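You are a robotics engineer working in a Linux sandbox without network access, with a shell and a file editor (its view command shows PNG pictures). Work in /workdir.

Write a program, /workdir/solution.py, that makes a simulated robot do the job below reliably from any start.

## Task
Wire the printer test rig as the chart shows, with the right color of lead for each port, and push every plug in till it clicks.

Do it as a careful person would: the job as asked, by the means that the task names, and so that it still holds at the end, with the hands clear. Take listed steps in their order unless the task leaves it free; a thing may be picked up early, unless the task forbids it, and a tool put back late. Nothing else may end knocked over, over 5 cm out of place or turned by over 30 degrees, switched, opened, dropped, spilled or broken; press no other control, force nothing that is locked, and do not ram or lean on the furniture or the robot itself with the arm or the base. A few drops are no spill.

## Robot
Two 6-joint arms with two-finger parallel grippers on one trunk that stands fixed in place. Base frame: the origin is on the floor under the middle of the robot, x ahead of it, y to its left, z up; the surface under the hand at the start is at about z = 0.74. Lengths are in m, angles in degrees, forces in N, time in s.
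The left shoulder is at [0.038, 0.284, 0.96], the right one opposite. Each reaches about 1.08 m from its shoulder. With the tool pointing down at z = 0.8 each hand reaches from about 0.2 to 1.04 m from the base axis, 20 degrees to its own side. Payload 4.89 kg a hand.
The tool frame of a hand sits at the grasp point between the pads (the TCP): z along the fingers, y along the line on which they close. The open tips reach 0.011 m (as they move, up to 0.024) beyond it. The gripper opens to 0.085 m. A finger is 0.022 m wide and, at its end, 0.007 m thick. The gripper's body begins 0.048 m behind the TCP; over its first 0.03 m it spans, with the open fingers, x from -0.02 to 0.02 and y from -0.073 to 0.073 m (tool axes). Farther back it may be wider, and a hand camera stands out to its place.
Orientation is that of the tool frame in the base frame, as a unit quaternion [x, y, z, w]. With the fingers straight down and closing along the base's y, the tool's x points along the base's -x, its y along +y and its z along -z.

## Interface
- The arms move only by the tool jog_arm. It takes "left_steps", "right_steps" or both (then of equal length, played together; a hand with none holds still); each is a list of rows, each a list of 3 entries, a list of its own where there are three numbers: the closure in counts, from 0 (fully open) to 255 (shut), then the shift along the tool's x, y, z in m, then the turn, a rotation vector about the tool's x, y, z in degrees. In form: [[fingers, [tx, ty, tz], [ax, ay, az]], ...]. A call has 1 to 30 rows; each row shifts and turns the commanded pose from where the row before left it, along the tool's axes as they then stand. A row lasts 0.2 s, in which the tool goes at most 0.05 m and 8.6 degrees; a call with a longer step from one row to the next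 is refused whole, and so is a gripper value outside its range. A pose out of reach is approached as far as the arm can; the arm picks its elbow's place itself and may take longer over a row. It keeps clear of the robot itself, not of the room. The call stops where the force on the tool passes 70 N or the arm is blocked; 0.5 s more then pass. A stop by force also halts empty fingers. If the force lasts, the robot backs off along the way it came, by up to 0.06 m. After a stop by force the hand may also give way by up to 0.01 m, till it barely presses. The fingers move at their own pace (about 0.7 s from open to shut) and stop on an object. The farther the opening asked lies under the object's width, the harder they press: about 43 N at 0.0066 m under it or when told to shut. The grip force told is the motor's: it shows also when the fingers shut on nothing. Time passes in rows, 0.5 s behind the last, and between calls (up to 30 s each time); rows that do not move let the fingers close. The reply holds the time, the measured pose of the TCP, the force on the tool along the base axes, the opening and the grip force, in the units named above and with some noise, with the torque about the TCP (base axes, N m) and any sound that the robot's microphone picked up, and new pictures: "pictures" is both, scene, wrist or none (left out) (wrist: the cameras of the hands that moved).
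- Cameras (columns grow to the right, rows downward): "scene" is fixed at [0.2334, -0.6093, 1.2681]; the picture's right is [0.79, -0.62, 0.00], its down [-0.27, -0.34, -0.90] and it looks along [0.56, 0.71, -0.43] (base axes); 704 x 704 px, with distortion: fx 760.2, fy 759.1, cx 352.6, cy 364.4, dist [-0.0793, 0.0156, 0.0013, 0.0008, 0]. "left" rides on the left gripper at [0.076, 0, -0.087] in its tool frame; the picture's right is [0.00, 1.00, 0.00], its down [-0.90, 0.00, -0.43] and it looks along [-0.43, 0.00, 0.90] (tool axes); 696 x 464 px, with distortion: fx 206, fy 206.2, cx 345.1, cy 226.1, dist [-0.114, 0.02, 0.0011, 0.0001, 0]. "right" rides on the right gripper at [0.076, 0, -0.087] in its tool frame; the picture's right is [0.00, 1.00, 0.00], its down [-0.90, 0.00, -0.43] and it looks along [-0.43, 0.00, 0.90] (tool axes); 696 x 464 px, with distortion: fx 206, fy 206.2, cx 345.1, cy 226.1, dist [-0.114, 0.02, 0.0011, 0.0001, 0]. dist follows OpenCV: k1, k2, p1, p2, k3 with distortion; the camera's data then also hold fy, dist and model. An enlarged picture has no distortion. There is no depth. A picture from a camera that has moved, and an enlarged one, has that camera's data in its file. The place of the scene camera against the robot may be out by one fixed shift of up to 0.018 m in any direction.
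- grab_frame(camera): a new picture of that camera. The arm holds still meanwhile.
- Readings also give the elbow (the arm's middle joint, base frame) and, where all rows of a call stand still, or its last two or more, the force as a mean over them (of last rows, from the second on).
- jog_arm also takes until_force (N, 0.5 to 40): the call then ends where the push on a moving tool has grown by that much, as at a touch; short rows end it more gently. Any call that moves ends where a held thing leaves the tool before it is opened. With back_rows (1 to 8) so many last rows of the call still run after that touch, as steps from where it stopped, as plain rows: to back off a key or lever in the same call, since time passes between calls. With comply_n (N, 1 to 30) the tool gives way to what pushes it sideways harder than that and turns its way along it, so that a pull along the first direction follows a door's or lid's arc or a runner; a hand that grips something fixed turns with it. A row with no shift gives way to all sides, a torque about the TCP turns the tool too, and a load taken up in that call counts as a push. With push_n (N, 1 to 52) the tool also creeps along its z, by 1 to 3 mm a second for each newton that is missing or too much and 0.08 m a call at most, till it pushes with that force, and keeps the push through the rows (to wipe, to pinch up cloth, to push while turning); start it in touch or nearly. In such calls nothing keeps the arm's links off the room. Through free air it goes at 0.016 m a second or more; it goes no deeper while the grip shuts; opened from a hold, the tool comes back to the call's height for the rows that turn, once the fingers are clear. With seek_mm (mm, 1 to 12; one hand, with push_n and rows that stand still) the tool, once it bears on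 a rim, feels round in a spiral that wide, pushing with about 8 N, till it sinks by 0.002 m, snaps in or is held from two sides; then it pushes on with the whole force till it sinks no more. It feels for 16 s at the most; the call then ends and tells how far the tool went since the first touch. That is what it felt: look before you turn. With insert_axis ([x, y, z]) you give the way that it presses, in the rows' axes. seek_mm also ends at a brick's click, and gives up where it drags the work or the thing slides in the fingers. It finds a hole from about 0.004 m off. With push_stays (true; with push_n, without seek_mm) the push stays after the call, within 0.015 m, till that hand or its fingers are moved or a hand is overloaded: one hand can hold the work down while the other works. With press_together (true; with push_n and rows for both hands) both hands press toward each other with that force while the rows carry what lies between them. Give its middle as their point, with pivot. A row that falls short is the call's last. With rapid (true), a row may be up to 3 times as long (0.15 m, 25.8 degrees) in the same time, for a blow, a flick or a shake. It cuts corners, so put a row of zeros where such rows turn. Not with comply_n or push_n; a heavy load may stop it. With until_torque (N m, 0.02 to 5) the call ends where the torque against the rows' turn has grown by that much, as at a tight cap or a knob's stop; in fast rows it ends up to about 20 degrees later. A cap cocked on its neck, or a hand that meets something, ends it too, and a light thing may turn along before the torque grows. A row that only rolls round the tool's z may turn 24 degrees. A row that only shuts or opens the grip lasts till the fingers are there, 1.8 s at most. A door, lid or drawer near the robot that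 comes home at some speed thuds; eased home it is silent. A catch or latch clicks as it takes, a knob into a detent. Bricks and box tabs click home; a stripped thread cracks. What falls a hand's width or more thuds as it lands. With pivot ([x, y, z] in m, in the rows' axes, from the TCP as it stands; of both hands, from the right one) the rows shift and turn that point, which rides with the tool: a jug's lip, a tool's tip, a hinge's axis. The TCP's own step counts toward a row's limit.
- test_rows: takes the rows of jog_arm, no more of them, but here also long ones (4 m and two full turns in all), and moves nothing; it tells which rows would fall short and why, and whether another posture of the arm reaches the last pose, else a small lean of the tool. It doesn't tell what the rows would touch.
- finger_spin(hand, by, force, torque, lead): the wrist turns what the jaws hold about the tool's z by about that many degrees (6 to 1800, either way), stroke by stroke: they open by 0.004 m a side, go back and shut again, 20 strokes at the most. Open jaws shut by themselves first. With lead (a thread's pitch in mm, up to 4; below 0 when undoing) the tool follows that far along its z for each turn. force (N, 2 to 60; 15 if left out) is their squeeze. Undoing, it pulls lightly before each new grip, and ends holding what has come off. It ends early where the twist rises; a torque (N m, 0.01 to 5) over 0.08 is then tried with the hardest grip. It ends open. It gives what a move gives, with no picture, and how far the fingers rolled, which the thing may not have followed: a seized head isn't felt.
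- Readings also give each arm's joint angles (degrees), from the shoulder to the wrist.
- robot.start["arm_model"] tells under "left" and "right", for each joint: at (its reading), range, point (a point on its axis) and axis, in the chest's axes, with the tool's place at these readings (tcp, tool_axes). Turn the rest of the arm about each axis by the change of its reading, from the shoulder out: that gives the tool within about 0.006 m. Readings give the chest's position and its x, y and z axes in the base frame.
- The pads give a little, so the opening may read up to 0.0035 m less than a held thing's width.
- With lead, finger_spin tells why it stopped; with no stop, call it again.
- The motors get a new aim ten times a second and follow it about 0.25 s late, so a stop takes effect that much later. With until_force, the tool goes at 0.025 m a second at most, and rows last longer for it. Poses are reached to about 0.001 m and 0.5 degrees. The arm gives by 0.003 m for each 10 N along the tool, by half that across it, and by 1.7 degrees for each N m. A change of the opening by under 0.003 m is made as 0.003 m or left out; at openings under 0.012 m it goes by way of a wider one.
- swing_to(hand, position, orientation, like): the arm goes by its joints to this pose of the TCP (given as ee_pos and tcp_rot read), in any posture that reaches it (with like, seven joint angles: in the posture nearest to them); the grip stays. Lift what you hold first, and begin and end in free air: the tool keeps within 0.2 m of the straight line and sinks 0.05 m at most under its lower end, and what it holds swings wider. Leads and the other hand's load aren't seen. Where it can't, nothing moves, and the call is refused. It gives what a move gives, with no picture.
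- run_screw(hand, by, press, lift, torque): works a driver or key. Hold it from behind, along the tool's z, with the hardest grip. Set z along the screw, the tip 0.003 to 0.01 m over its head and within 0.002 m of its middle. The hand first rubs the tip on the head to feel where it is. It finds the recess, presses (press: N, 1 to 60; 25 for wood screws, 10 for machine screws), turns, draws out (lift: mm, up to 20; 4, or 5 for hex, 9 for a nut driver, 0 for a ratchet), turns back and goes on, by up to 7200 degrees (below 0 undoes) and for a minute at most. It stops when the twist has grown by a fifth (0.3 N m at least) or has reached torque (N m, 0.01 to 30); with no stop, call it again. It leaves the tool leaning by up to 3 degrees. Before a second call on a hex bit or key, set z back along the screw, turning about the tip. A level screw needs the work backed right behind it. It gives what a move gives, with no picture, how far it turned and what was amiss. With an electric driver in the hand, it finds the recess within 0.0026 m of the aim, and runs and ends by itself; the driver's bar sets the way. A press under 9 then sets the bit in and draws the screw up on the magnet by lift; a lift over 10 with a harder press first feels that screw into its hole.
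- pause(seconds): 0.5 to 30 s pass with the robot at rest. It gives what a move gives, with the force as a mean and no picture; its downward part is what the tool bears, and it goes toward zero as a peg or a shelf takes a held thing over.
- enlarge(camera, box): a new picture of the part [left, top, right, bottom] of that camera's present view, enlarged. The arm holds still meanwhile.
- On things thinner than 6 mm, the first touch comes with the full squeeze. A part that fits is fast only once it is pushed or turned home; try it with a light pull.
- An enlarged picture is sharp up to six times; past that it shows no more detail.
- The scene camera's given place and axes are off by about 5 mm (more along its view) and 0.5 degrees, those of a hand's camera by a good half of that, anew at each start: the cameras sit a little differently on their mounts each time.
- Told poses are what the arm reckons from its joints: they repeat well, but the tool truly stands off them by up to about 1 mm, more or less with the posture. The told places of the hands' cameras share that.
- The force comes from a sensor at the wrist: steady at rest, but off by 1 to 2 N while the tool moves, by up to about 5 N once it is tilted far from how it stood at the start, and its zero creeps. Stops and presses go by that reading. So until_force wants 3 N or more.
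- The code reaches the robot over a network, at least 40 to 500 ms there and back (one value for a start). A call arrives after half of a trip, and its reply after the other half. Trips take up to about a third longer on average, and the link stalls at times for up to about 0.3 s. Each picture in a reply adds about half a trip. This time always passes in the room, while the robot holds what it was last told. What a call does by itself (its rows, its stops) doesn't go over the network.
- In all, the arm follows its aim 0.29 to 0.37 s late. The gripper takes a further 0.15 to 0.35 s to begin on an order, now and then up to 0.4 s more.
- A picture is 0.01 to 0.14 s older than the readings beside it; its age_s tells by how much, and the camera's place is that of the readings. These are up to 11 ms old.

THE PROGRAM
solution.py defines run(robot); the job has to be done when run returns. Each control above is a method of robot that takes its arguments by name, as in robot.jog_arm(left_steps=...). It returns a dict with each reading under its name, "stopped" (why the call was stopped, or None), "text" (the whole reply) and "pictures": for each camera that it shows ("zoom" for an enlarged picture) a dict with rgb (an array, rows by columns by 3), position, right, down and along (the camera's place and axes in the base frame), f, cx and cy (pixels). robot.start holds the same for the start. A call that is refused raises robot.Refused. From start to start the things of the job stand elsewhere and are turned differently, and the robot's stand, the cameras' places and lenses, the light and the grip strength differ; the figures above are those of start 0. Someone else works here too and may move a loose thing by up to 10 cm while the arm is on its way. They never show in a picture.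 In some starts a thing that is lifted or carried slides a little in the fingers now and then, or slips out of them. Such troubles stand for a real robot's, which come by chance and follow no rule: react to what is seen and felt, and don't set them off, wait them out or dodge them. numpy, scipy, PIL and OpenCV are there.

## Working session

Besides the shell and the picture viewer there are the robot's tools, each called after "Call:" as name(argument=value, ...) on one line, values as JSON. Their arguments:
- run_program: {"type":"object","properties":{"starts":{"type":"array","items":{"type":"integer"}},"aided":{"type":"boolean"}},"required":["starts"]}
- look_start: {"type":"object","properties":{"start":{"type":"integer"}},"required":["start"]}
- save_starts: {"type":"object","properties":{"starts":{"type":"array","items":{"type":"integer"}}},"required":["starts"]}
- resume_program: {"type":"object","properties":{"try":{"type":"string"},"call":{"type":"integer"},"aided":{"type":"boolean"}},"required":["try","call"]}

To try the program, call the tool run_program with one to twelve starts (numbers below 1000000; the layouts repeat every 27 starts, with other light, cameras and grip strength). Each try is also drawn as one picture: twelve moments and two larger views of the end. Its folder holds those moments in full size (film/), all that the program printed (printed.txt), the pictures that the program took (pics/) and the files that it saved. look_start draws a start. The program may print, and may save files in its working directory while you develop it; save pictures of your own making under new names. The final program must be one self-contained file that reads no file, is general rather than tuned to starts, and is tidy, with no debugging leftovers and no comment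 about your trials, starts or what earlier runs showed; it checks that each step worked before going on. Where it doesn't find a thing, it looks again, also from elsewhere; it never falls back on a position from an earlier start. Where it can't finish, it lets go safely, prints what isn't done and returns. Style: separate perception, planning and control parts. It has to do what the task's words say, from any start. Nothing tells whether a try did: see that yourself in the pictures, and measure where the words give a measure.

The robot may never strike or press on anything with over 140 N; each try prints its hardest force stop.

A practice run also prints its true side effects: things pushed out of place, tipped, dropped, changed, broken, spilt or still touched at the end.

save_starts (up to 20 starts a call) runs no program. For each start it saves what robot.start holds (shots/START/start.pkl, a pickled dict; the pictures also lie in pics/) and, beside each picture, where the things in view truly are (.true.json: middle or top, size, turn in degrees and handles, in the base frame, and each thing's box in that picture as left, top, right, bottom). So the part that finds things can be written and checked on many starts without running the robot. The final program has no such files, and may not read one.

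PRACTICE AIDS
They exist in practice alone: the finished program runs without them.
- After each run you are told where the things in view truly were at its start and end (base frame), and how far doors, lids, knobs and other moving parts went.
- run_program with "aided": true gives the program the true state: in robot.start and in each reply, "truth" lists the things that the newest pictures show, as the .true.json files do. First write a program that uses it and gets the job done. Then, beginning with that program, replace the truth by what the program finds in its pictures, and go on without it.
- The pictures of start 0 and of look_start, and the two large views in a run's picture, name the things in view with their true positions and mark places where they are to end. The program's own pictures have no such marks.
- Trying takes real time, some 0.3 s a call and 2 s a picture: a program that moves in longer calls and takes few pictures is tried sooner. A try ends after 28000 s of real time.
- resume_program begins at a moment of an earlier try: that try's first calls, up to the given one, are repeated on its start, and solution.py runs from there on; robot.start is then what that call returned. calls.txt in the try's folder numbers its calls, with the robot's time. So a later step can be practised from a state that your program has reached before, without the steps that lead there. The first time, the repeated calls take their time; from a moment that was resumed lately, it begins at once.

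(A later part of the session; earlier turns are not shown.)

View /workdir/v/chk_a.png

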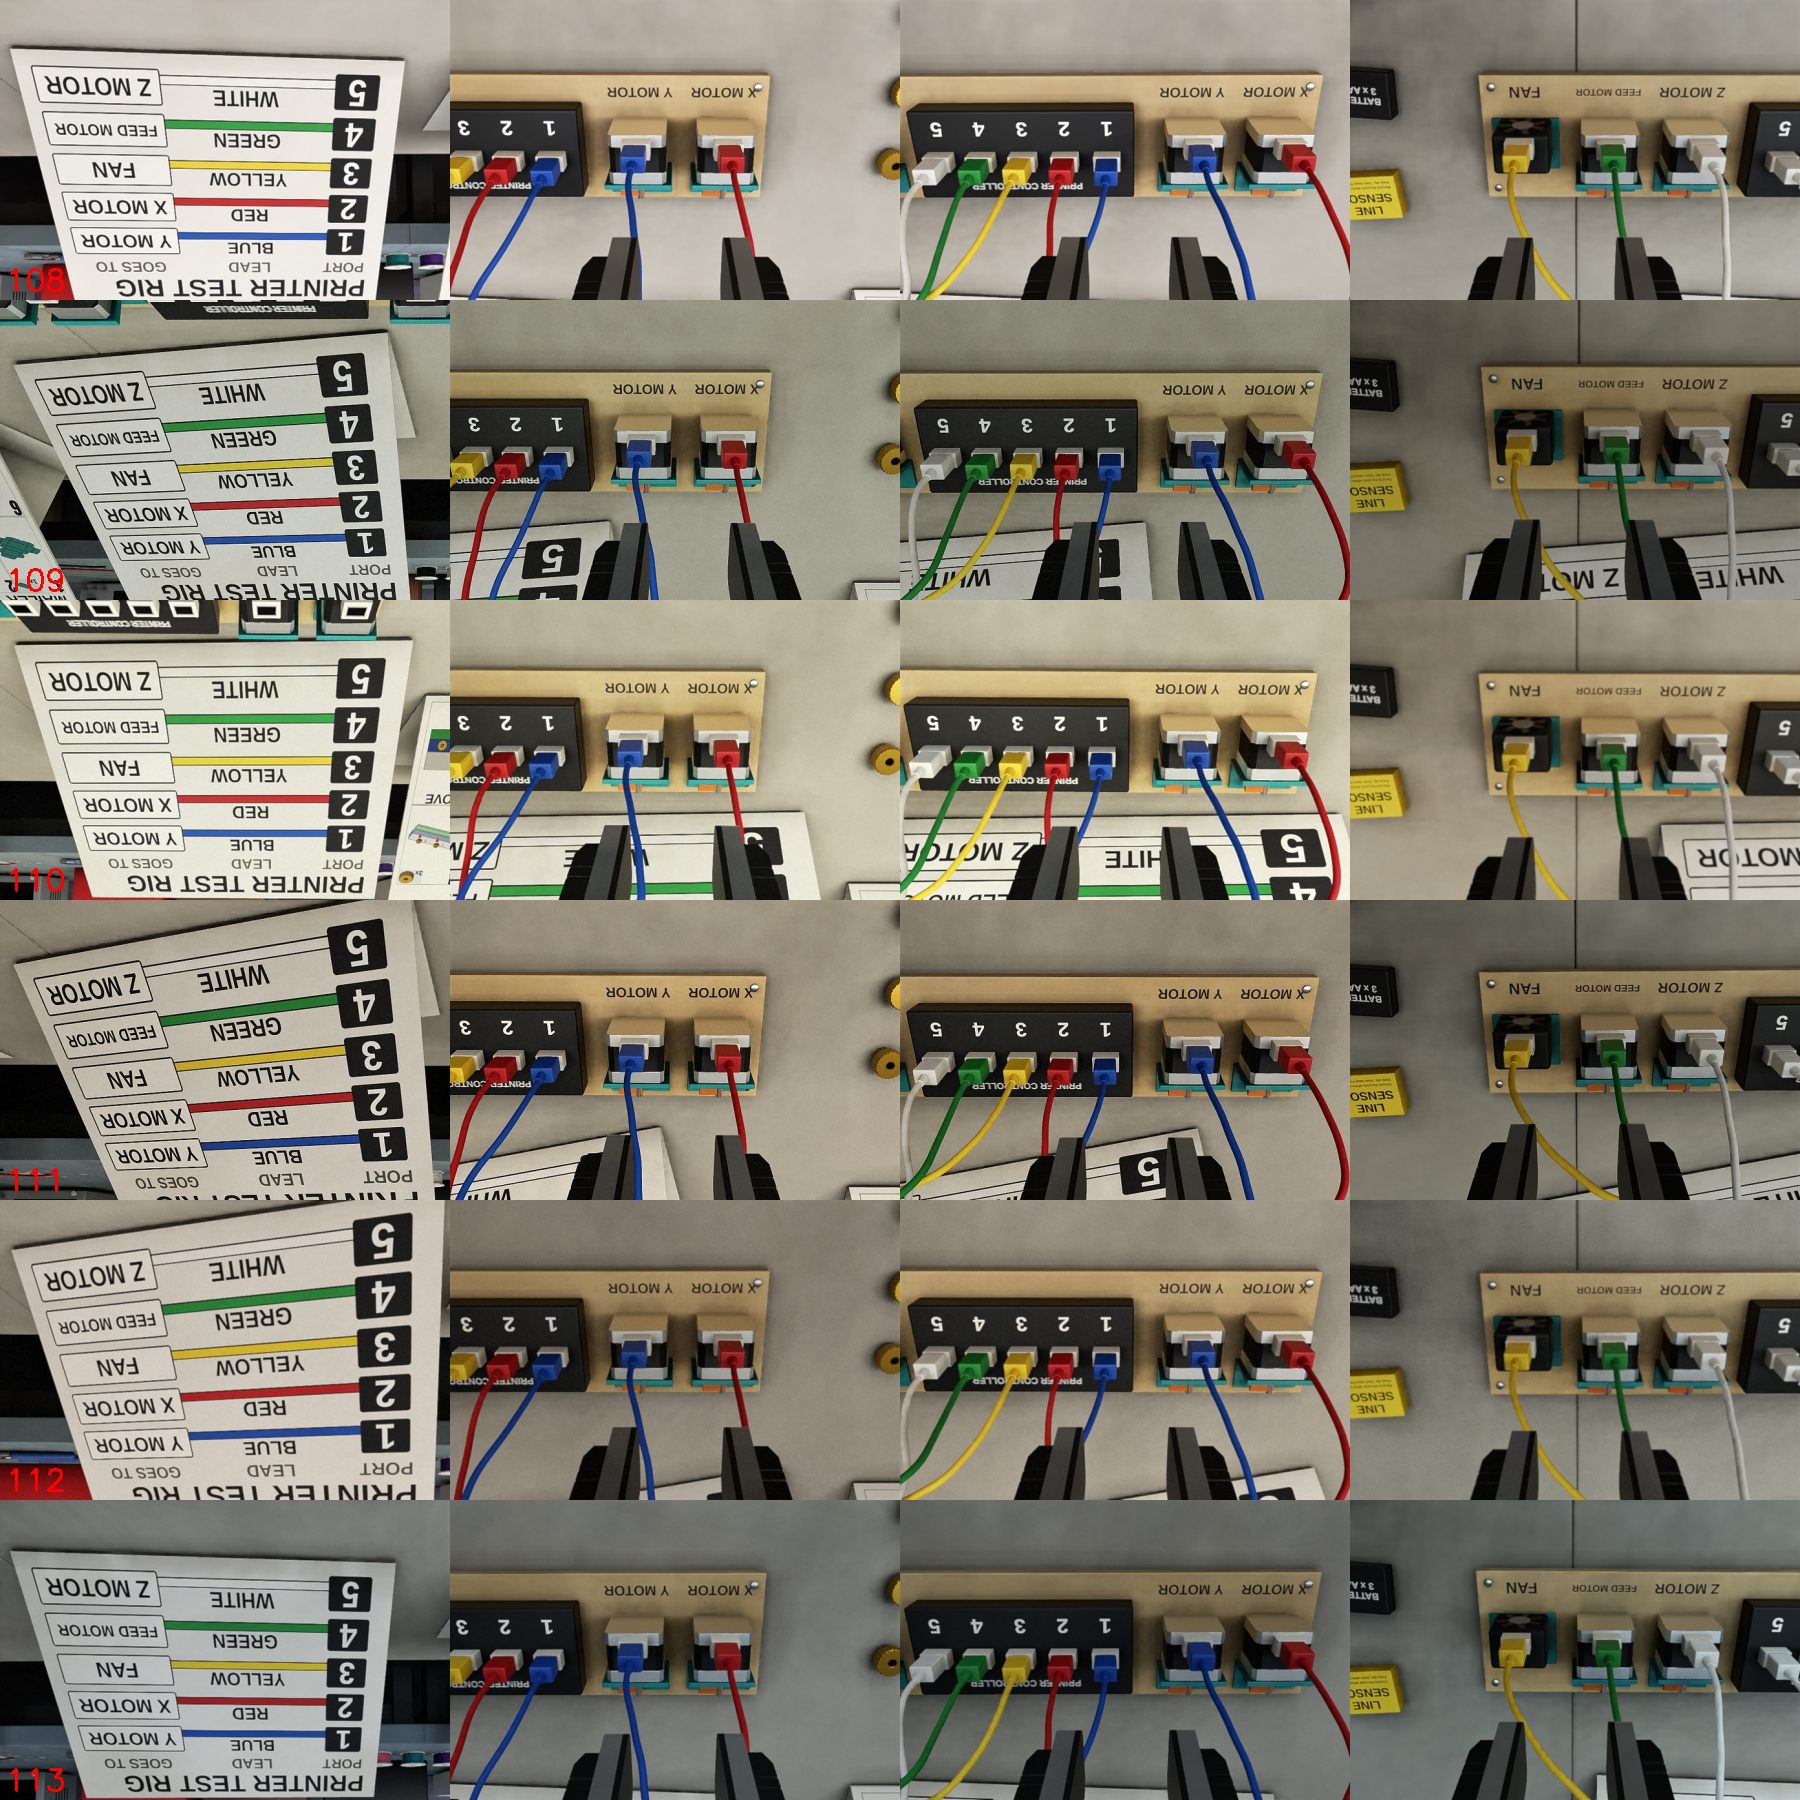

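View /workdir/v/chk_b.png

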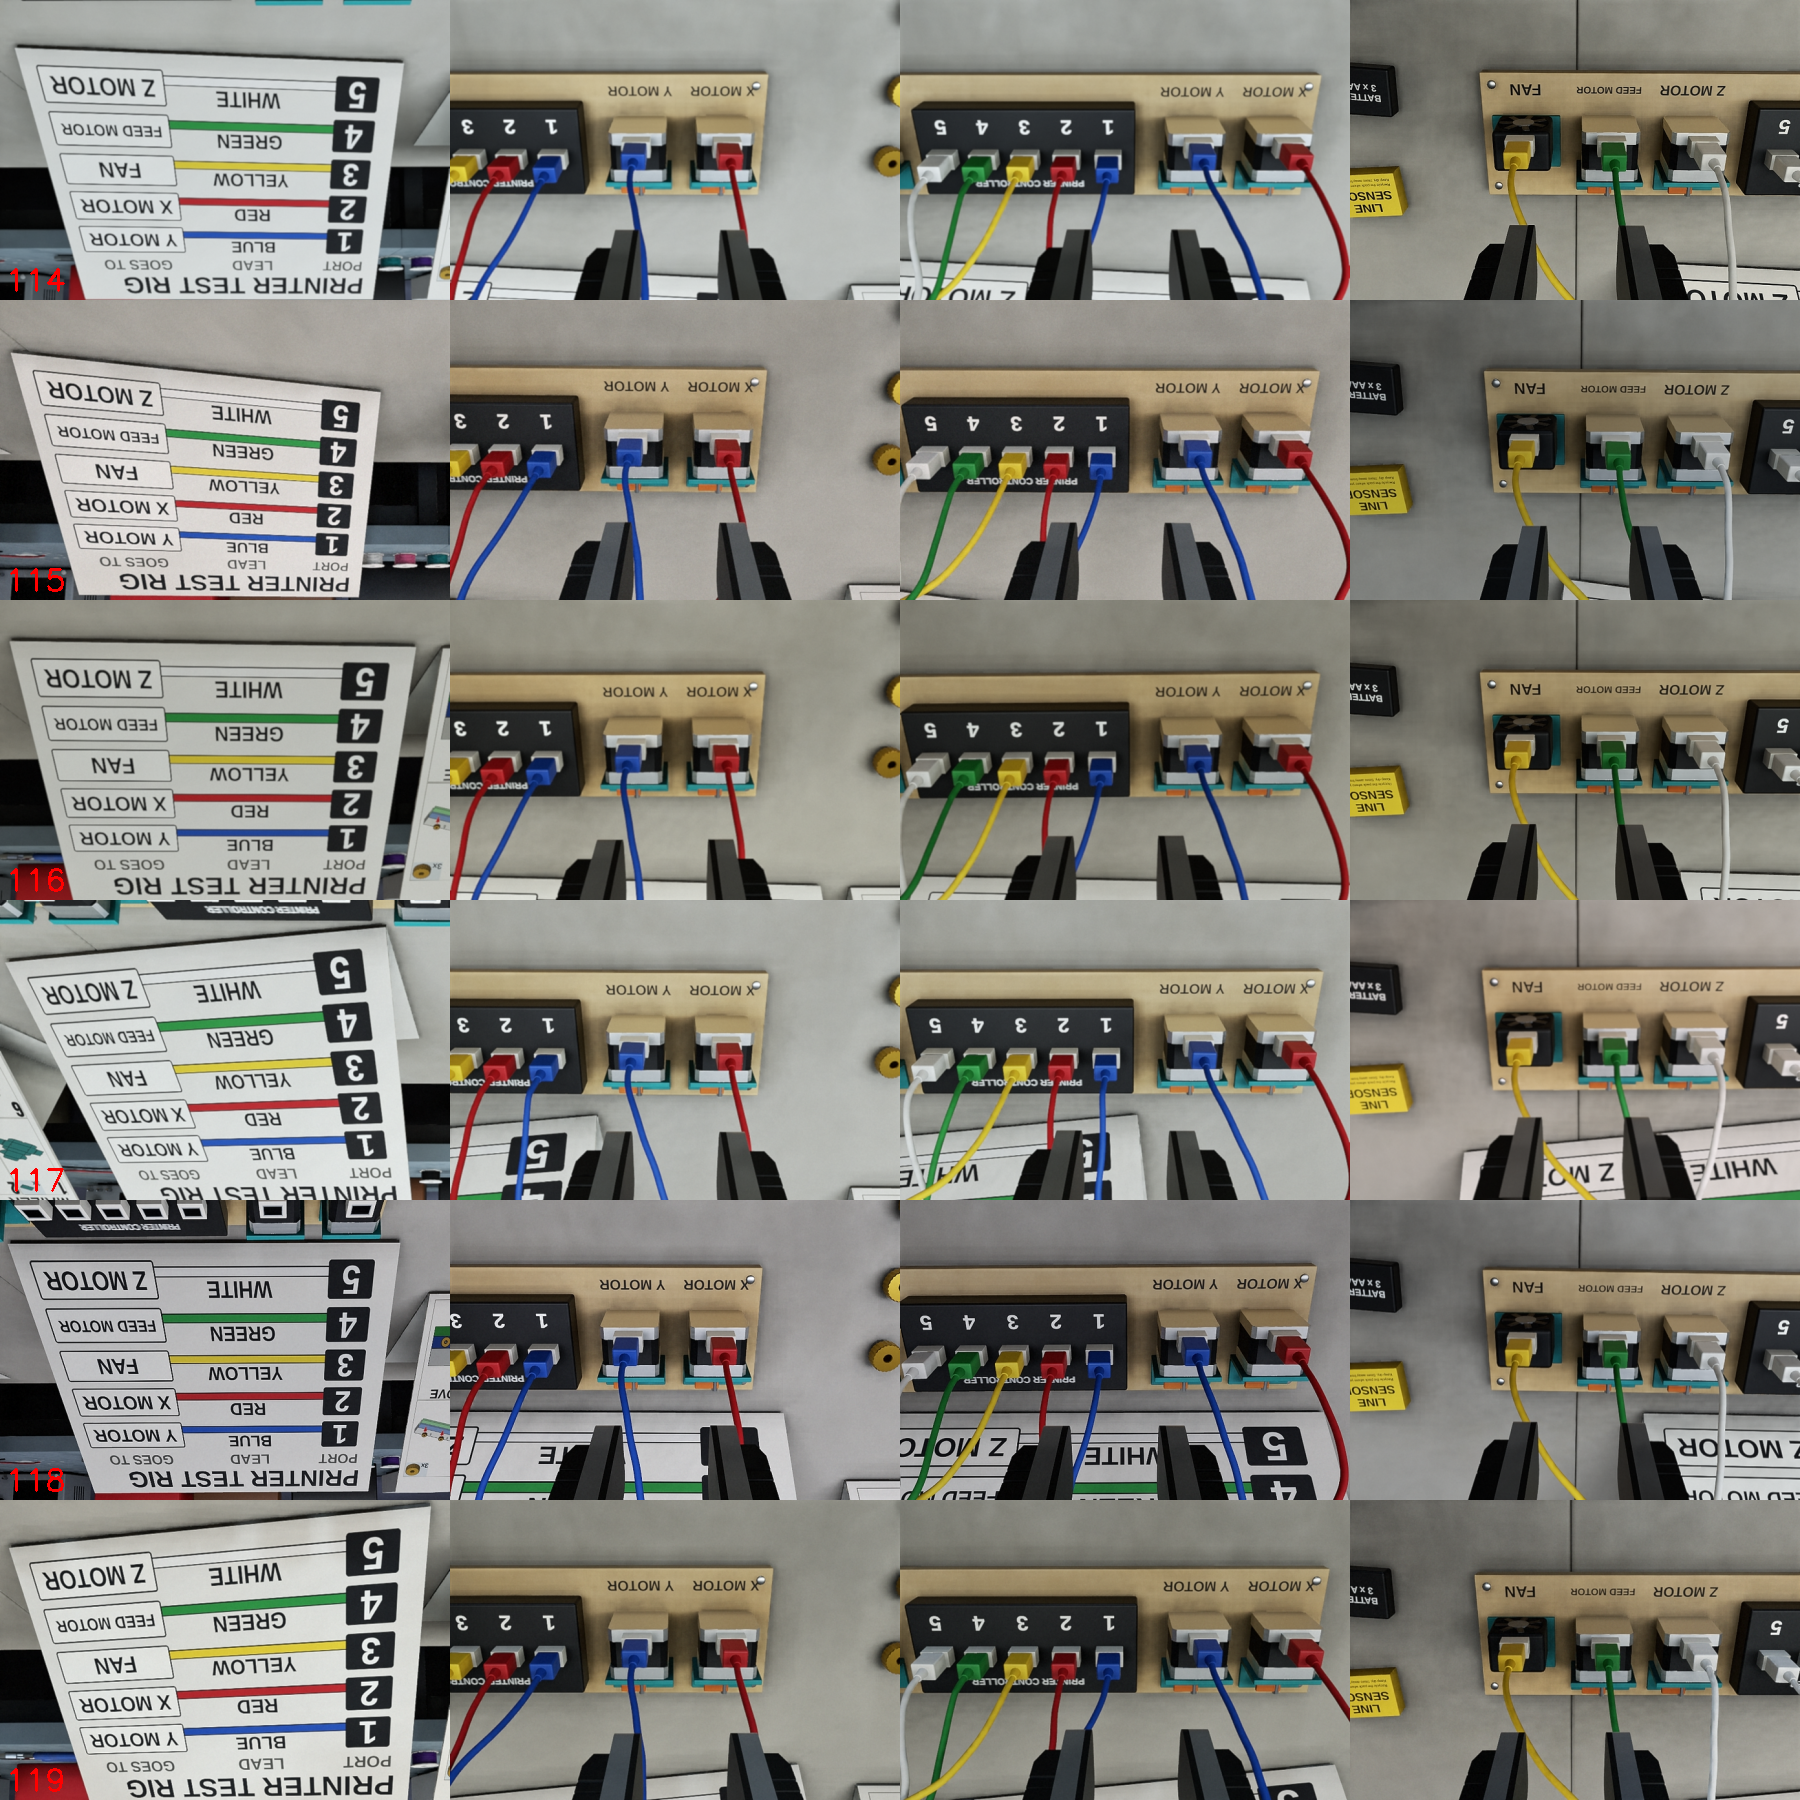

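Call:
run_program(starts=[120,121,122,123,124,125,126,127,128,129,130,131])

```text
start 120: the program ran to its end; ended at 666 s after 318 calls; force stops 1, the hardest at 70 N; side effects: none; picture: runs/027_start120/film.png
truly, at the start (base frame, m): motor lead middle [0.719, 0.042, 0.743]; motor plug middle [0.746, 0.263, 0.746], turned -12.0 degrees; motor plug middle [0.721, -0.181, 0.746], turned -175.0 degrees; motor lead middle [0.781, 0.054, 0.743]; motor plug middle [0.781, 0.277, 0.746], turned 0.0 degrees; motor plug middle [0.781, -0.17, 0.746], turned 180.0 degrees; motor lead middle [0.693, 0.164, 0.743]; motor plug middle [0.693, 0.388, 0.746], turned 0.0 degrees; motor plug middle [0.693, -0.059, 0.746], turned 180.0 degrees; motor lead middle [0.813, 0.15, 0.743]; motor plug middle [0.829, 0.373, 0.746], turned -4.0 degrees; motor plug middle [0.797, -0.072, 0.746], turned 176.0 degrees; motor lead middle [0.724, 0.081, 0.744]; motor plug middle [0.668, 0.295, 0.746], turned 9.0 degrees; motor plug middle [0.735, -0.133, 0.746], turned 161.0 degrees; knurled nut middle [0.79, 0.43, 0.747], turned -90.0 degrees
truly, at the end (base frame, m): motor lead middle [0.918, 0.18, 0.916]; motor plug middle [0.877, 0.22, 0.817], turned 90.0 degrees; motor plug middle [0.894, 0.154, 0.8], turned 89.0 degrees; motor lead middle [0.915, 0.195, 0.916]; motor plug middle [0.877, 0.284, 0.818], turned 90.0 degrees; motor plug middle [0.894, 0.122, 0.8], turned 90.0 degrees; motor lead middle [0.9, -0.038, 0.906]; motor plug middle [0.894, 0.09, 0.8], turned 90.0 degrees; motor plug middle [0.877, -0.17, 0.817], turned 90.0 degrees; motor lead middle [0.909, -0.021, 0.917]; motor plug middle [0.894, 0.058, 0.8], turned 90.0 degrees; motor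 plug middle [0.877, -0.105, 0.817], turned 91.0 degrees; motor lead middle [0.915, -0.004, 0.918]; motor plug middle [0.894, 0.026, 0.8], turned 91.0 degrees; motor plug middle [0.877, -0.04, 0.817], turned 91.0 degrees; servo middle [0.762, -0.31, 0.749], turned -84.0 degrees
truly, parts that move: mailer left front ear turns from 90 (shut) to 0 (open) degrees: -0 at the start, -0 to -0 on the way, -0 at the end
All leads are wired.

start 121: the program ran to its end; ended at 520 s after 289 calls; force stops 0; side effects: none; picture: runs/027_start121/film.png
truly, at the start (base frame, m): motor lead middle [0.723, -0.016, 0.743]; motor plug middle [0.723, 0.208, 0.746], turned 0.0 degrees; motor plug middle [0.722, -0.239, 0.746], turned 180.0 degrees; motor lead middle [0.773, -0.033, 0.743]; motor plug middle [0.78, 0.19, 0.746], turned -6.0 degrees; motor plug middle [0.771, -0.257, 0.746], turned 177.0 degrees; motor lead middle [0.68, 0.07, 0.743]; motor plug middle [0.671, 0.293, 0.746], turned 2.0 degrees; motor plug middle [0.688, -0.153, 0.746], turned -178.0 degrees; motor lead middle [0.814, 0.028, 0.743]; motor plug middle [0.795, 0.248, 0.746], turned 19.0 degrees; motor plug middle [0.811, -0.195, 0.746], turned -178.0 degrees; motor lead middle [0.743, 0.143, 0.743]; motor plug middle [0.727, 0.366, 0.746], turned 4.0 degrees; motor plug middle [0.758, -0.08, 0.746], turned -176.0 degrees; knurled nut middle [0.79, 0.38, 0.747], turned -90.0 degrees
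truly, at the end (base frame, m): motor lead middle [0.927, 0.13, 0.912]; motor plug middle [0.877, 0.17, 0.817], turned 90.0 degrees; motor plug middle [0.894, 0.104, 0.799], turned 90.0 degrees; motor lead middle [0.929, 0.151, 0.907]; motor plug middle [0.877, 0.235, 0.817], turned 90.0 degrees; motor plug middle [0.894, 0.072, 0.8], turned 91.0 degrees; motor lead middle [0.917, -0.089, 0.899]; motor plug middle [0.894, 0.04, 0.8], turned 89.0 degrees; motor plug middle [0.877, -0.22, 0.818], turned 90.0 degrees; motor lead middle [0.911, -0.073, 0.917]; motor plug middle [0.894, 0.008, 0.799], turned 90.0 degrees; motor plug middle [0.877, -0.155, 0.818], turned 91.0 degrees; motor lead middle [0.922, -0.055, 0.914]; motor plug middle [0.894, -0.024, 0.8], turned 90.0 degrees; motor plug middle [0.877, -0.09, 0.817], turned 90.0 degrees; servo middle [0.762, -0.36, 0.749], turned -84.0 degrees
All leads are wired.

start 122: the program ran to its end; ended at 619 s after 320 calls; force stops 0; side effects: none; picture: runs/027_start122/film.png
truly, at the start (base frame, m): motor lead middle [0.669, -0.107, 0.743]; motor plug middle [0.666, 0.116, 0.746], turned 1.0 degrees; motor plug middle [0.671, -0.331, 0.746], turned -179.0 degrees; motor lead middle [0.742, -0.081, 0.743]; motor plug middle [0.741, 0.142, 0.746], turned 0.0 degrees; motor plug middle [0.743, -0.305, 0.746], turned -180.0 degrees; motor lead middle [0.641, 0.011, 0.743]; motor plug middle [0.649, 0.234, 0.746], turned -2.0 degrees; motor plug middle [0.633, -0.213, 0.746], turned 178.0 degrees; motor lead middle [0.762, -0.01, 0.743]; motor plug middle [0.762, 0.213, 0.746], turned 0.0 degrees; motor plug middle [0.762, -0.234, 0.746], turned 180.0 degrees; motor lead middle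 [0.712, 0.004, 0.743]; motor plug middle [0.723, 0.227, 0.746], turned -3.0 degrees; motor plug middle [0.699, -0.219, 0.746], turned 177.0 degrees; knurled nut middle [0.74, 0.33, 0.747], turned -90.0 degrees
truly, at the end (base frame, m): motor lead middle [0.875, 0.08, 0.913]; motor plug middle [0.827, 0.12, 0.817], turned 89.0 degrees; motor plug middle [0.844, 0.054, 0.8], turned 90.0 degrees; motor lead middle [0.86, 0.099, 0.917]; motor plug middle [0.827, 0.185, 0.817], turned 90.0 degrees; motor plug middle [0.844, 0.022, 0.799], turned 90.0 degrees; motor lead middle [0.866, -0.138, 0.9]; motor plug middle [0.844, -0.01, 0.8], turned 90.0 degrees; motor plug middle [0.827, -0.27, 0.817], turned 90.0 degrees; motor lead middle [0.851, -0.12, 0.919]; motor plug middle [0.844, -0.042, 0.799], turned 91.0 degrees; motor plug middle [0.827, -0.205, 0.818], turned 90.0 degrees; motor lead middle [0.871, -0.105, 0.915]; motor plug middle [0.844, -0.074, 0.799], turned 90.0 degrees; motor plug middle [0.827, -0.14, 0.817], turned 90.0 degrees; servo middle [0.712, -0.41, 0.749], turned -84.0 degrees
All leads are wired.

start 123: the program ran to its end; ended at 792 s after 383 calls; force stops 0; side effects: none; picture: runs/027_start123/film.png
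truly, at the start (base frame, m): motor lead middle [0.679, 0.185, 0.743]; motor plug middle [0.697, 0.407, 0.746], turned -14.0 degrees; motor plug middle [0.673, -0.039, 0.746], turned 177.0 degrees; motor lead middle [0.719, 0.015, 0.743]; motor plug middle [0.729, 0.238, 0.746], turned -3.0 degrees; motor plug middle [0.708, -0.208, 0.746], turned 177.0 degrees; motor lead middle [0.65, 0.07, 0.743]; motor plug middle [0.661, 0.293, 0.746], turned -3.0 degrees; motor plug middle [0.639, -0.153, 0.746], turned 177.0 degrees; motor lead middle [0.749, 0.075, 0.743]; motor plug middle [0.753, 0.299, 0.746], turned -1.0 degrees; motor plug middle [0.745, -0.148, 0.746], turned 179.0 degrees; motor lead middle [0.697, 0.11, 0.743]; motor plug middle [0.703, 0.334, 0.746], turned -2.0 degrees; motor plug middle [0.687, -0.113, 0.746], turned 178.0 degrees; knurled nut middle [0.74, 0.43, 0.747], turned -90.0 degrees
truly, at the end (base frame, m): motor lead middle [0.871, 0.18, 0.915]; motor plug middle [0.827, 0.22, 0.818], turned 90.0 degrees; motor plug middle [0.844, 0.154, 0.8], turned 89.0 degrees; motor lead middle [0.862, 0.198, 0.916]; motor plug middle [0.827, 0.285, 0.817], turned 90.0 degrees; motor plug middle [0.844, 0.122, 0.799], turned 90.0 degrees; motor lead middle [0.861, -0.038, 0.902]; motor plug middle [0.844, 0.09, 0.8], turned 90.0 degrees; motor plug middle [0.827, -0.17, 0.818], turned 90.0 degrees; motor lead middle [0.859, -0.021, 0.917]; motor plug middle [0.844, 0.058, 0.799], turned 91.0 degrees; motor plug middle [0.828, -0.105, 0.818], turned 90.0 degrees; motor lead middle [0.861, -0.005, 0.919]; motor plug middle [0.844, 0.026, 0.8], turned 90.0 degrees; motor plug middle [0.827, -0.04, 0.817], turned 90.0 degrees; servo middle [0.712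, -0.31, 0.749], turned -84.0 degrees
All leads are wired.

start 124: the program ran to its end; ended at 691 s after 312 calls; force stops 0; side effects: none; picture: runs/027_start124/film.png
truly, at the start (base frame, m): motor lead middle [0.674, 0.011, 0.743]; motor plug middle [0.668, 0.235, 0.746], turned 1.0 degrees; motor plug middle [0.681, -0.212, 0.746], turned -178.0 degrees; motor lead middle [0.735, 0.009, 0.743]; motor plug middle [0.71, 0.231, 0.746], turned 10.0 degrees; motor plug middle [0.75, -0.214, 0.746], turned -177.0 degrees; motor lead middle [0.652, 0.142, 0.743]; motor plug middle [0.657, 0.366, 0.746], turned -2.0 degrees; motor plug middle [0.648, -0.082, 0.746], turned 179.0 degrees; motor lead middle [0.761, 0.079, 0.743]; motor plug middle [0.736, 0.298, 0.746], turned 17.0 degrees; motor plug middle [0.758, -0.144, 0.746], turned 180.0 degrees; motor lead middle [0.726, 0.142, 0.743]; motor plug middle [0.796, 0.353, 0.746], turned -27.0 degrees; motor plug middle [0.692, -0.078, 0.746], turned 173.0 degrees; knurled nut middle [0.74, 0.43, 0.747], turned -90.0 degrees
truly, at the end (base frame, m): motor lead middle [0.875, 0.18, 0.913]; motor plug middle [0.827, 0.22, 0.817], turned 90.0 degrees; motor plug middle [0.844, 0.154, 0.8], turned 90.0 degrees; motor lead middle [0.869, 0.201, 0.913]; motor plug middle [0.827, 0.285, 0.818], turned 90.0 degrees; motor plug middle [0.844, 0.122, 0.8], turned 91.0 degrees; motor lead middle [0.862, -0.037, 0.902]; motor plug middle [0.844, 0.09, 0.8], turned 90.0 degrees; motor plug middle [0.827, -0.17, 0.818], turned 90.0 degrees; motor lead middle [0.863, -0.022, 0.916]; motor plug middle [0.844, 0.058, 0.8], turned 89.0 degrees; motor plug middle [0.827, -0.105, 0.817],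 turned 91.0 degrees; motor lead middle [0.863, -0.003, 0.918]; motor plug middle [0.844, 0.026, 0.8], turned 91.0 degrees; motor plug middle [0.827, -0.04, 0.817], turned 90.0 degrees; servo middle [0.712, -0.31, 0.749], turned -84.0 degrees
All leads are wired.

start 125: the program ran to its end; ended at 626 s after 318 calls; force stops 0; side effects: none; picture: runs/027_start125/film.png
truly, at the start (base frame, m): motor lead middle [0.712, 0.026, 0.743]; motor plug middle [0.726, 0.249, 0.746], turned -4.0 degrees; motor plug middle [0.696, -0.197, 0.746], turned 174.0 degrees; motor lead middle [0.781, 0.054, 0.743]; motor plug middle [0.781, 0.277, 0.746], turned 0.0 degrees; motor plug middle [0.781, -0.17, 0.746], turned 180.0 degrees; motor lead middle [0.699, 0.118, 0.743]; motor plug middle [0.705, 0.341, 0.746], turned -2.0 degrees; motor plug middle [0.692, -0.105, 0.746], turned 178.0 degrees; motor lead middle [0.798, 0.148, 0.743]; motor plug middle [0.793, 0.371, 0.746], turned 1.0 degrees; motor plug middle [0.801, -0.076, 0.746], turned -179.0 degrees; motor lead middle [0.75, 0.09, 0.743]; motor plug middle [0.75, 0.313, 0.746], turned 0.0 degrees; motor plug middle [0.75, -0.134, 0.746], turned 180.0 degrees; servo middle [0.762, -0.31, 0.749], turned -84.0 degrees
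truly, at the end (base frame, m): motor lead middle [0.925, 0.181, 0.914]; motor plug middle [0.877, 0.22, 0.817], turned 90.0 degrees; motor plug middle [0.894, 0.154, 0.8], turned 89.0 degrees; motor lead middle [0.918, 0.199, 0.913]; motor plug middle [0.877, 0.285, 0.817], turned 89.0 degrees; motor plug middle [0.894, 0.122, 0.799], turned 90.0 degrees; motor lead middle [0.904, -0.036, 0.905]; motor plug middle [0.894, 0.09, 0.8], turned 89.0 degrees; motor plug middle [0.877, -0.17, 0.817], turned 90.0 degrees; motor lead middle [0.903, -0.021, 0.919]; motor plug middle [0.894, 0.058, 0.799], turned 90.0 degrees; motor plug middle [0.877, -0.105, 0.817], turned 90.0 degrees; motor lead middle [0.922, -0.006, 0.915]; motor plug middle [0.894, 0.026, 0.8], turned 91.0 degrees; motor plug middle [0.878, -0.04, 0.818], turned 90.0 degrees; servo middle [0.762, -0.31, 0.749], turned -84.0 degrees
All leads are wired.

start 126: the program ran to its end; ended at 689 s after 322 calls; force stops 0; side effects: none; picture: runs/027_start126/film.png
truly, at the start (base frame, m): motor lead middle [0.733, 0.008, 0.743]; motor plug middle [0.732, 0.231, 0.746], turned 1.0 degrees; motor plug middle [0.732, -0.216, 0.746], turned 180.0 degrees; motor lead middle [0.779, 0.024, 0.743]; motor plug middle [0.772, 0.248, 0.746], turned 2.0 degrees; motor plug middle [0.785, -0.199, 0.746], turned -178.0 degrees; motor lead middle [0.685, 0.03, 0.743]; motor plug middle [0.695, 0.253, 0.746], turned -3.0 degrees; motor plug middle [0.675, -0.193, 0.746], turned 177.0 degrees; motor lead middle [0.812, 0.09, 0.743]; motor plug middle [0.812, 0.313, 0.746], turned 0.0 degrees; motor plug middle [0.812, -0.134, 0.746], turned 180.0 degrees; motor lead middle [0.747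, 0.167, 0.743]; motor plug middle [0.735, 0.39, 0.746], turned 3.0 degrees; motor plug middle [0.753, -0.057, 0.746], turned -178.0 degrees; servo middle [0.762, -0.31, 0.749], turned -84.0 degrees
truly, at the end (base frame, m): motor lead middle [0.926, 0.182, 0.914]; motor plug middle [0.878, 0.22, 0.818], turned 90.0 degrees; motor plug middle [0.895, 0.154, 0.8], turned 90.0 degrees; motor lead middle [0.929, 0.2, 0.907]; motor plug middle [0.877, 0.285, 0.817], turned 89.0 degrees; motor plug middle [0.894, 0.121, 0.8], turned 91.0 degrees; motor lead middle [0.918, -0.038, 0.899]; motor plug middle [0.894, 0.09, 0.8], turned 90.0 degrees; motor plug middle [0.877, -0.17, 0.817], turned 89.0 degrees; motor lead middle [0.908, -0.022, 0.917]; motor plug middle [0.894, 0.058, 0.799], turned 89.0 degrees; motor plug middle [0.877, -0.105, 0.817], turned 90.0 degrees; motor lead middle [0.922, -0.007, 0.915]; motor plug middle [0.894, 0.025, 0.8], turned 91.0 degrees; motor plug middle [0.877, -0.04, 0.817], turned 90.0 degrees; servo middle [0.762, -0.31, 0.749], turned -84.0 degrees
All leads are wired.

start 127: the program ran to its end; ended at 728 s after 370 calls; force stops 0; side effects: none; picture: runs/027_start127/film.png
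truly, at the start (base frame, m): motor lead middle [0.716, -0.032, 0.743]; motor plug middle [0.72, 0.191, 0.746], turned -1.0 degrees; motor plug middle [0.712, -0.256, 0.746], turned 179.0 degrees; motor lead middle [0.78, -0.045, 0.743]; motor plug middle [0.771, 0.178, 0.746], turned 5.0 degrees; motor plug middle [0.777, -0.268, 0.746], turned 176.0 degrees; motor lead middle [0.682, 0.04, 0.743]; motor plug middle [0.69, 0.263, 0.746], turned -2.0 degrees; motor plug middle [0.674, -0.184, 0.746], turned 178.0 degrees; motor lead middle [0.806, 0.1, 0.743]; motor plug middle [0.813, 0.324, 0.746], turned -2.0 degrees; motor plug middle [0.799, -0.123, 0.746], turned 177.0 degrees; motor lead middle [0.771, 0.024, 0.743]; motor plug middle [0.788, 0.245, 0.746], turned 5.0 degrees; motor plug middle [0.758, -0.198, 0.746], turned -175.0 degrees; knurled nut middle [0.79, 0.38, 0.747], turned -90.0 degrees
truly, at the end (base frame, m): motor lead middle [0.931, 0.132, 0.91]; motor plug middle [0.877, 0.17, 0.817], turned 90.0 degrees; motor plug middle [0.894, 0.104, 0.8], turned 90.0 degrees; motor lead middle [0.916, 0.151, 0.915]; motor plug middle [0.877, 0.235, 0.818], turned 90.0 degrees; motor plug middle [0.894, 0.072, 0.799], turned 90.0 degrees; motor lead middle [0.917, -0.088, 0.9]; motor plug middle [0.894, 0.04, 0.8], turned 88.0 degrees; motor plug middle [0.877, -0.22, 0.818], turned 90.0 degrees; motor lead middle [0.902, -0.07, 0.919]; motor plug middle [0.894, 0.008, 0.799], turned 90.0 degrees; motor plug middle [0.877, -0.155, 0.817], turned 90.0 degrees; motor lead middle [0.925, -0.058, 0.913]; motor plug middle [0.894, -0.024, 0.8], turned 91.0 degrees; motor plug middle [0.877, -0.09, 0.818], turned 90.0 degrees; servo middle [0.762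, -0.36, 0.749], turned -84.0 degrees
With the red lead, a move was cut short (stopped in row 5 (right hand): the held thing left the tool; the commanded pose is now the measured one).
All leads are wired.

start 128: the program ran to its end; ended at 562 s after 289 calls; force stops 0; side effects: none; picture: runs/027_start128/film.png
truly, at the start (base frame, m): motor lead middle [0.666, -0.09, 0.743]; motor plug middle [0.66, 0.133, 0.746], turned 2.0 degrees; motor plug middle [0.673, -0.314, 0.746], turned -178.0 degrees; motor lead middle [0.731, -0.046, 0.743]; motor plug middle [0.731, 0.177, 0.746], turned 0.0 degrees; motor plug middle [0.731, -0.27, 0.746], turned 180.0 degrees; motor lead middle [0.637, -0.012, 0.743]; motor plug middle [0.65, 0.211, 0.746], turned -4.0 degrees; motor plug middle [0.622, -0.235, 0.746], turned 176.0 degrees; motor lead middle [0.767, 0.042, 0.743]; motor plug middle [0.778, 0.265, 0.746], turned -3.0 degrees; motor plug middle [0.756, -0.181, 0.746], turned 177.0 degrees; motor lead middle [0.697, 0.026, 0.743]; motor plug middle [0.693, 0.25, 0.746], turned 1.0 degrees; motor plug middle [0.7, -0.197, 0.746], turned -179.0 degrees; servo middle [0.712, -0.41, 0.749], turned -84.0 degrees
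truly, at the end (base frame, m): motor lead middle [0.874, 0.08, 0.913]; motor plug middle [0.827, 0.12, 0.817], turned 90.0 degrees; motor plug middle [0.844, 0.054, 0.8], turned 89.0 degrees; motor lead middle [0.868, 0.1, 0.913]; motor plug middle [0.827, 0.185, 0.817], turned 89.0 degrees; motor plug middle [0.844, 0.022, 0.799], turned 90.0 degrees; motor lead middle [0.87, -0.139, 0.897]; motor plug middle [0.844, -0.01, 0.8], turned 90.0 degrees; motor plug middle [0.827, -0.27, 0.817], turned 90.0 degrees; motor lead middle [0.861, -0.122, 0.917]; motor plug middle [0.844, -0.042, 0.799], turned 91.0 degrees; motor plug middle [0.827, -0.205, 0.818], turned 90.0 degrees; motor lead middle [0.876, -0.106, 0.913]; motor plug middle [0.844, -0.074, 0.8], turned 91.0 degrees; motor plug middle [0.827, -0.14, 0.817], turned 90.0 degrees; servo middle [0.712, -0.41, 0.749], turned -84.0 degrees
All leads are wired.

start 129: the program ran to its end; ended at 540 s after 283 calls; force stops 0; side effects: none; picture: runs/027_start129/film.png
truly, at the start (base frame, m): motor lead middle [0.67, 0.104, 0.743]; motor plug middle [0.669, 0.327, 0.746], turned 0.0 degrees; motor plug middle [0.669, -0.12, 0.746], turned 180.0 degrees; motor lead middle [0.742, 0.056, 0.743]; motor plug middle [0.733, 0.275, 0.746], turned -11.0 degrees; motor plug middle [0.766, -0.163, 0.746], turned 177.0 degrees; motor lead middle [0.693, 0.199, 0.744]; motor plug middle [0.713, 0.419, 0.746], turned -6.0 degrees; motor plug middle [0.63, -0.012, 0.746], turned 159.0 degrees; motor lead middle [0.75, 0.146, 0.744]; motor plug middle [0.763, 0.369, 0.746], turned -2.0 degrees; motor plug middle [0.724, -0.076, 0.746], turned 172.0 degrees; motor lead middle [0.712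, 0.127, 0.743]; motor plug middle [0.719, 0.351, 0.746], turned 1.0 degrees; motor plug middle [0.702, -0.096, 0.746], turned 178.0 degrees; servo middle [0.712, -0.26, 0.749], turned -84.0 degrees
truly, at the end (base frame, m): motor lead middle [0.883, 0.232, 0.908]; motor plug middle [0.827, 0.27, 0.817], turned 90.0 degrees; motor plug middle [0.844, 0.204, 0.8], turned 90.0 degrees; motor lead middle [0.867, 0.251, 0.914]; motor plug middle [0.827, 0.335, 0.818], turned 90.0 degrees; motor plug middle [0.844, 0.172, 0.799], turned 90.0 degrees; motor lead middle [0.861, 0.01, 0.903]; motor plug middle [0.844, 0.139, 0.8], turned 89.0 degrees; motor plug middle [0.827, -0.12, 0.817], turned 90.0 degrees; motor lead middle [0.862, 0.028, 0.916]; motor plug middle [0.844, 0.108, 0.799], turned 89.0 degrees; motor plug middle [0.827, -0.055, 0.817], turned 90.0 degrees; motor lead middle [0.866, 0.042, 0.917]; motor plug middle [0.844, 0.076, 0.8], turned 90.0 degrees; motor plug middle [0.827, 0.01, 0.818], turned 90.0 degrees; servo middle [0.712, -0.26, 0.749], turned -84.0 degrees
All leads are wired.

start 130: the program ran to its end; ended at 757 s after 353 calls; force stops 0; side effects: none; picture: runs/027_start130/film.png
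truly, at the start (base frame, m): motor lead middle [0.666, 0.021, 0.743]; motor plug middle [0.679, 0.244, 0.746], turned -3.0 degrees; motor plug middle [0.651, -0.202, 0.746], turned 176.0 degrees; motor lead middle [0.743, -0.007, 0.743]; motor plug middle [0.739, 0.215, 0.746], turned -2.0 degrees; motor plug middle [0.763, -0.229, 0.746], turned -176.0 degrees; motor lead middle [0.644, 0.08, 0.743]; motor plug middle [0.654, 0.303, 0.746], turned -3.0 degrees; motor plug middle [0.632, -0.144, 0.746], turned 177.0 degrees; motor lead middle [0.762, 0.107, 0.743]; motor plug middle [0.754, 0.33, 0.746], turned 0.0 degrees; motor plug middle [0.739, -0.112, 0.746], turned 166.0 degrees; motor lead middle [0.691, 0.095, 0.743]; motor plug middle [0.689, 0.318, 0.746], turned 3.0 degrees; motor plug middle [0.691, -0.129, 0.746], turned -180.0 degrees; servo middle [0.712, -0.31, 0.749], turned -84.0 degrees
truly, at the end (base frame, m): motor lead middle [0.874, 0.18, 0.913]; motor plug middle [0.827, 0.22, 0.817], turned 90.0 degrees; motor plug middle [0.844, 0.154, 0.8], turned 90.0 degrees; motor lead middle [0.868, 0.202, 0.913]; motor plug middle [0.827, 0.285, 0.817], turned 90.0 degrees; motor plug middle [0.844, 0.122, 0.799], turned 90.0 degrees; motor lead middle [0.857, -0.04, 0.905]; motor plug middle [0.844, 0.089, 0.8], turned 89.0 degrees; motor plug middle [0.827, -0.17, 0.817], turned 89.0 degrees; motor lead middle [0.855, -0.021, 0.918]; motor plug middle [0.844, 0.058, 0.799], turned 90.0 degrees; motor plug middle [0.827, -0.105, 0.817], turned 89.0 degrees; motor lead middle [0.863, -0.005, 0.918]; motor plug middle [0.844, 0.026, 0.8], turned 90.0 degrees; motor plug middle [0.827, -0.04, 0.817], turned 90.0 degrees; servo middle [0.712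, -0.31, 0.749], turned -84.0 degrees
All leads are wired.

start 131: the program ran to its end; ended at 608 s after 310 calls; force stops 0; side effects: none; picture: runs/027_start131/film.png
truly, at the start (base frame, m): motor lead middle [0.688, -0.165, 0.743]; motor plug middle [0.69, 0.058, 0.746], turned -3.0 degrees; motor plug middle [0.695, -0.388, 0.746], turned -178.0 degrees; motor lead middle [0.734, -0.158, 0.743]; motor plug middle [0.721, 0.065, 0.746], turned 3.0 degrees; motor plug middle [0.746, -0.381, 0.746], turned -177.0 degrees; motor lead middle [0.649, 0.012, 0.743]; motor plug middle [0.656, 0.235, 0.746], turned -2.0 degrees; motor plug middle [0.641, -0.212, 0.746], turned 178.0 degrees; motor lead middle [0.748, -0.064, 0.743]; motor plug middle [0.741, 0.159, 0.746], turned 2.0 degrees; motor plug middle [0.754, -0.288, 0.746], turned -178.0 degrees; motor lead middle [0.664, -0.085, 0.743]; motor plug middle [0.68, 0.138, 0.746], turned -5.0 degrees; motor plug middle [0.647, -0.308, 0.746], turned 176.0 degrees; servo middle [0.712, -0.46, 0.749], turned -84.0 degrees
truly, at the end (base frame, m): motor lead middle [0.874, 0.029, 0.913]; motor plug middle [0.827, 0.07, 0.817], turned 89.0 degrees; motor plug middle [0.844, 0.004, 0.8], turned 90.0 degrees; motor lead middle [0.869, 0.051, 0.913]; motor plug middle [0.827, 0.135, 0.817], turned 89.0 degrees; motor plug middle [0.844, -0.028, 0.8], turned 90.0 degrees; motor lead middle [0.853, -0.187, 0.905]; motor plug middle [0.844, -0.06, 0.799], turned 89.0 degrees; motor plug middle [0.826, -0.32, 0.818], turned 90.0 degrees; motor lead middle [0.865, -0.169, 0.915]; motor plug middle [0.844, -0.092, 0.8], turned 90.0 degrees; motor plug middle [0.827, -0.255, 0.817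], turned 90.0 degrees; motor lead middle [0.873, -0.157, 0.914]; motor plug middle [0.844, -0.124, 0.8], turned 91.0 degrees; motor plug middle [0.827, -0.19, 0.817], turned 90.0 degrees; servo middle [0.712, -0.46, 0.749], turned -84.0 degrees
truly, parts that move: mailer left inner wall turns from 90 (shut) to 0 (open) degrees: -0 at the start, -0 to -0 on the way, -0 at the end
All leads are wired.
```

Call:
run_program(starts=[132,133,134])

```text
start 132: the program ran to its end; ended at 715 s after 326 calls; force stops 0; side effects: none; picture: runs/028_start132/film.png
truly, at the start (base frame, m): motor lead middle [0.679, -0.123, 0.743]; motor plug middle [0.68, 0.101, 0.746], turned 0.0 degrees; motor plug middle [0.679, -0.346, 0.746], turned 180.0 degrees; motor lead middle [0.738, -0.138, 0.743]; motor plug middle [0.729, 0.085, 0.746], turned 2.0 degrees; motor plug middle [0.746, -0.362, 0.746], turned -178.0 degrees; motor lead middle [0.645, -0.006, 0.743]; motor plug middle [0.643, 0.217, 0.746], turned 0.0 degrees; motor plug middle [0.646, -0.23, 0.746], turned -180.0 degrees; motor lead middle [0.755, -0.033, 0.743]; motor plug middle [0.75, 0.191, 0.746], turned 1.0 degrees; motor plug middle [0.759, -0.256, 0.746], turned -179.0 degrees; motor lead middle [0.699, -0.042, 0.743]; motor plug middle [0.692, 0.182, 0.746], turned 2.0 degrees; motor plug middle [0.705, -0.265, 0.746], turned -178.0 degrees; knurled nut middle [0.74, 0.28, 0.747], turned -90.0 degrees
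truly, at the end (base frame, m): motor lead middle [0.886, 0.032, 0.907]; motor plug middle [0.828, 0.07, 0.818], turned 90.0 degrees; motor plug middle [0.844, 0.004, 0.8], turned 89.0 degrees; motor lead middle [0.873, 0.051, 0.912]; motor plug middle [0.828, 0.135, 0.818], turned 90.0 degrees; motor plug middle [0.844, -0.028, 0.799], turned 91.0 degrees; motor lead middle [0.865, -0.187, 0.901]; motor plug middle [0.844, -0.06, 0.8], turned 89.0 degrees; motor plug middle [0.827, -0.32, 0.818], turned 90.0 degrees; motor lead middle [0.858, -0.172, 0.917]; motor plug middle [0.844, -0.092, 0.8], turned 89.0 degrees; motor plug middle [0.827, -0.255, 0.817], turned 90.0 degrees; motor lead middle [0.866, -0.155, 0.917]; motor plug middle [0.844, -0.124, 0.8], turned 90.0 degrees; motor plug middle [0.827, -0.19, 0.818], turned 91.0 degrees; servo middle [0.712, -0.46, 0.749], turned -84.0 degrees
All leads are wired.

start 133: the program ran to its end; ended at 626 s after 319 calls; force stops 0; side effects: none; picture: runs/028_start133/film.png
truly, at the start (base frame, m): motor lead middle [0.643, -0.073, 0.743]; motor plug middle [0.672, 0.149, 0.746], turned -10.0 degrees; motor plug middle [0.618, -0.295, 0.746], turned 174.0 degrees; motor lead middle [0.739, -0.074, 0.743]; motor plug middle [0.737, 0.15, 0.746], turned 1.0 degrees; motor plug middle [0.741, -0.297, 0.746], turned -179.0 degrees; motor lead middle [0.645, 0.064, 0.743]; motor plug middle [0.673, 0.286, 0.746], turned -7.0 degrees; motor plug middle [0.621, -0.157, 0.746], turned 173.0 degrees; motor lead middle [0.762, 0.018, 0.743]; motor plug middle [0.762, 0.241, 0.746], turned 0.0 degrees; motor plug middle [0.762, -0.206, 0.746], turned -180.0 degrees; motor lead middle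 [0.714, 0.023, 0.743]; motor plug middle [0.721, 0.247, 0.746], turned -2.0 degrees; motor plug middle [0.707, -0.2, 0.746], turned 178.0 degrees; servo middle [0.712, -0.41, 0.749], turned -84.0 degrees
truly, at the end (base frame, m): motor lead middle [0.867, 0.079, 0.917]; motor plug middle [0.827, 0.12, 0.817], turned 90.0 degrees; motor plug middle [0.844, 0.054, 0.799], turned 90.0 degrees; motor lead middle [0.877, 0.102, 0.909]; motor plug middle [0.827, 0.185, 0.817], turned 90.0 degrees; motor plug middle [0.844, 0.022, 0.8], turned 91.0 degrees; motor lead middle [0.865, -0.14, 0.9]; motor plug middle [0.844, -0.01, 0.8], turned 89.0 degrees; motor plug middle [0.827, -0.27, 0.817], turned 91.0 degrees; motor lead middle [0.858, -0.122, 0.917]; motor plug middle [0.844, -0.042, 0.8], turned 90.0 degrees; motor plug middle [0.827, -0.205, 0.817], turned 90.0 degrees; motor lead middle [0.882, -0.108, 0.908]; motor plug middle [0.844, -0.074, 0.8], turned 90.0 degrees; motor plug middle [0.827, -0.14, 0.817], turned 90.0 degrees; servo middle [0.712, -0.41, 0.749], turned -84.0 degrees
All leads are wired.

start 134: the program ran to its end; ended at 693 s after 320 calls; force stops 0; side effects: none; picture: runs/028_start134/film.png
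truly, at the start (base frame, m): motor lead middle [0.725, -0.042, 0.744]; motor plug middle [0.754, 0.176, 0.746], turned -19.0 degrees; motor plug middle [0.743, -0.264, 0.746], turned -171.0 degrees; motor lead middle [0.781, 0.004, 0.743]; motor plug middle [0.781, 0.227, 0.746], turned 0.0 degrees; motor plug middle [0.781, -0.22, 0.746], turned 180.0 degrees; motor lead middle [0.697, 0.122, 0.743]; motor plug middle [0.726, 0.343, 0.746], turned -5.0 degrees; motor plug middle [0.673, -0.1, 0.746], turned 173.0 degrees; motor lead middle [0.812, 0.04, 0.743]; motor plug middle [0.812, 0.263, 0.746], turned 0.0 degrees; motor plug middle [0.812, -0.184, 0.746], turned 180.0 degrees; motor lead middle [0.728, 0.062, 0.743]; motor plug middle [0.694, 0.281, 0.746], turned -2.0 degrees; motor plug middle [0.754, -0.156, 0.746], turned 173.0 degrees; servo middle [0.762, -0.36, 0.749], turned -84.0 degrees
truly, at the end (base frame, m): motor lead middle [0.921, 0.128, 0.915]; motor plug middle [0.877, 0.17, 0.817], turned 90.0 degrees; motor plug middle [0.894, 0.104, 0.8], turned 90.0 degrees; motor lead middle [0.916, 0.15, 0.915]; motor plug middle [0.877, 0.235, 0.817], turned 89.0 degrees; motor plug middle [0.894, 0.072, 0.8], turned 90.0 degrees; motor lead middle [0.907, -0.088, 0.905]; motor plug middle [0.894, 0.04, 0.799], turned 89.0 degrees; motor plug middle [0.877, -0.22, 0.818], turned 90.0 degrees; motor lead middle [0.903, -0.071, 0.919]; motor plug middle [0.894, 0.008, 0.8], turned 90.0 degrees; motor plug middle [0.877, -0.155, 0.817], turned 90.0 degrees; motor lead middle [0.923, -0.056, 0.914]; motor plug middle [0.894, -0.024, 0.8], turned 90.0 degrees; motor plug middle [0.877, -0.09, 0.817], turned 90.0 degrees; servo middle [0.762,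 -0.36, 0.749], turned -84.0 degrees
All leads are wired.
```

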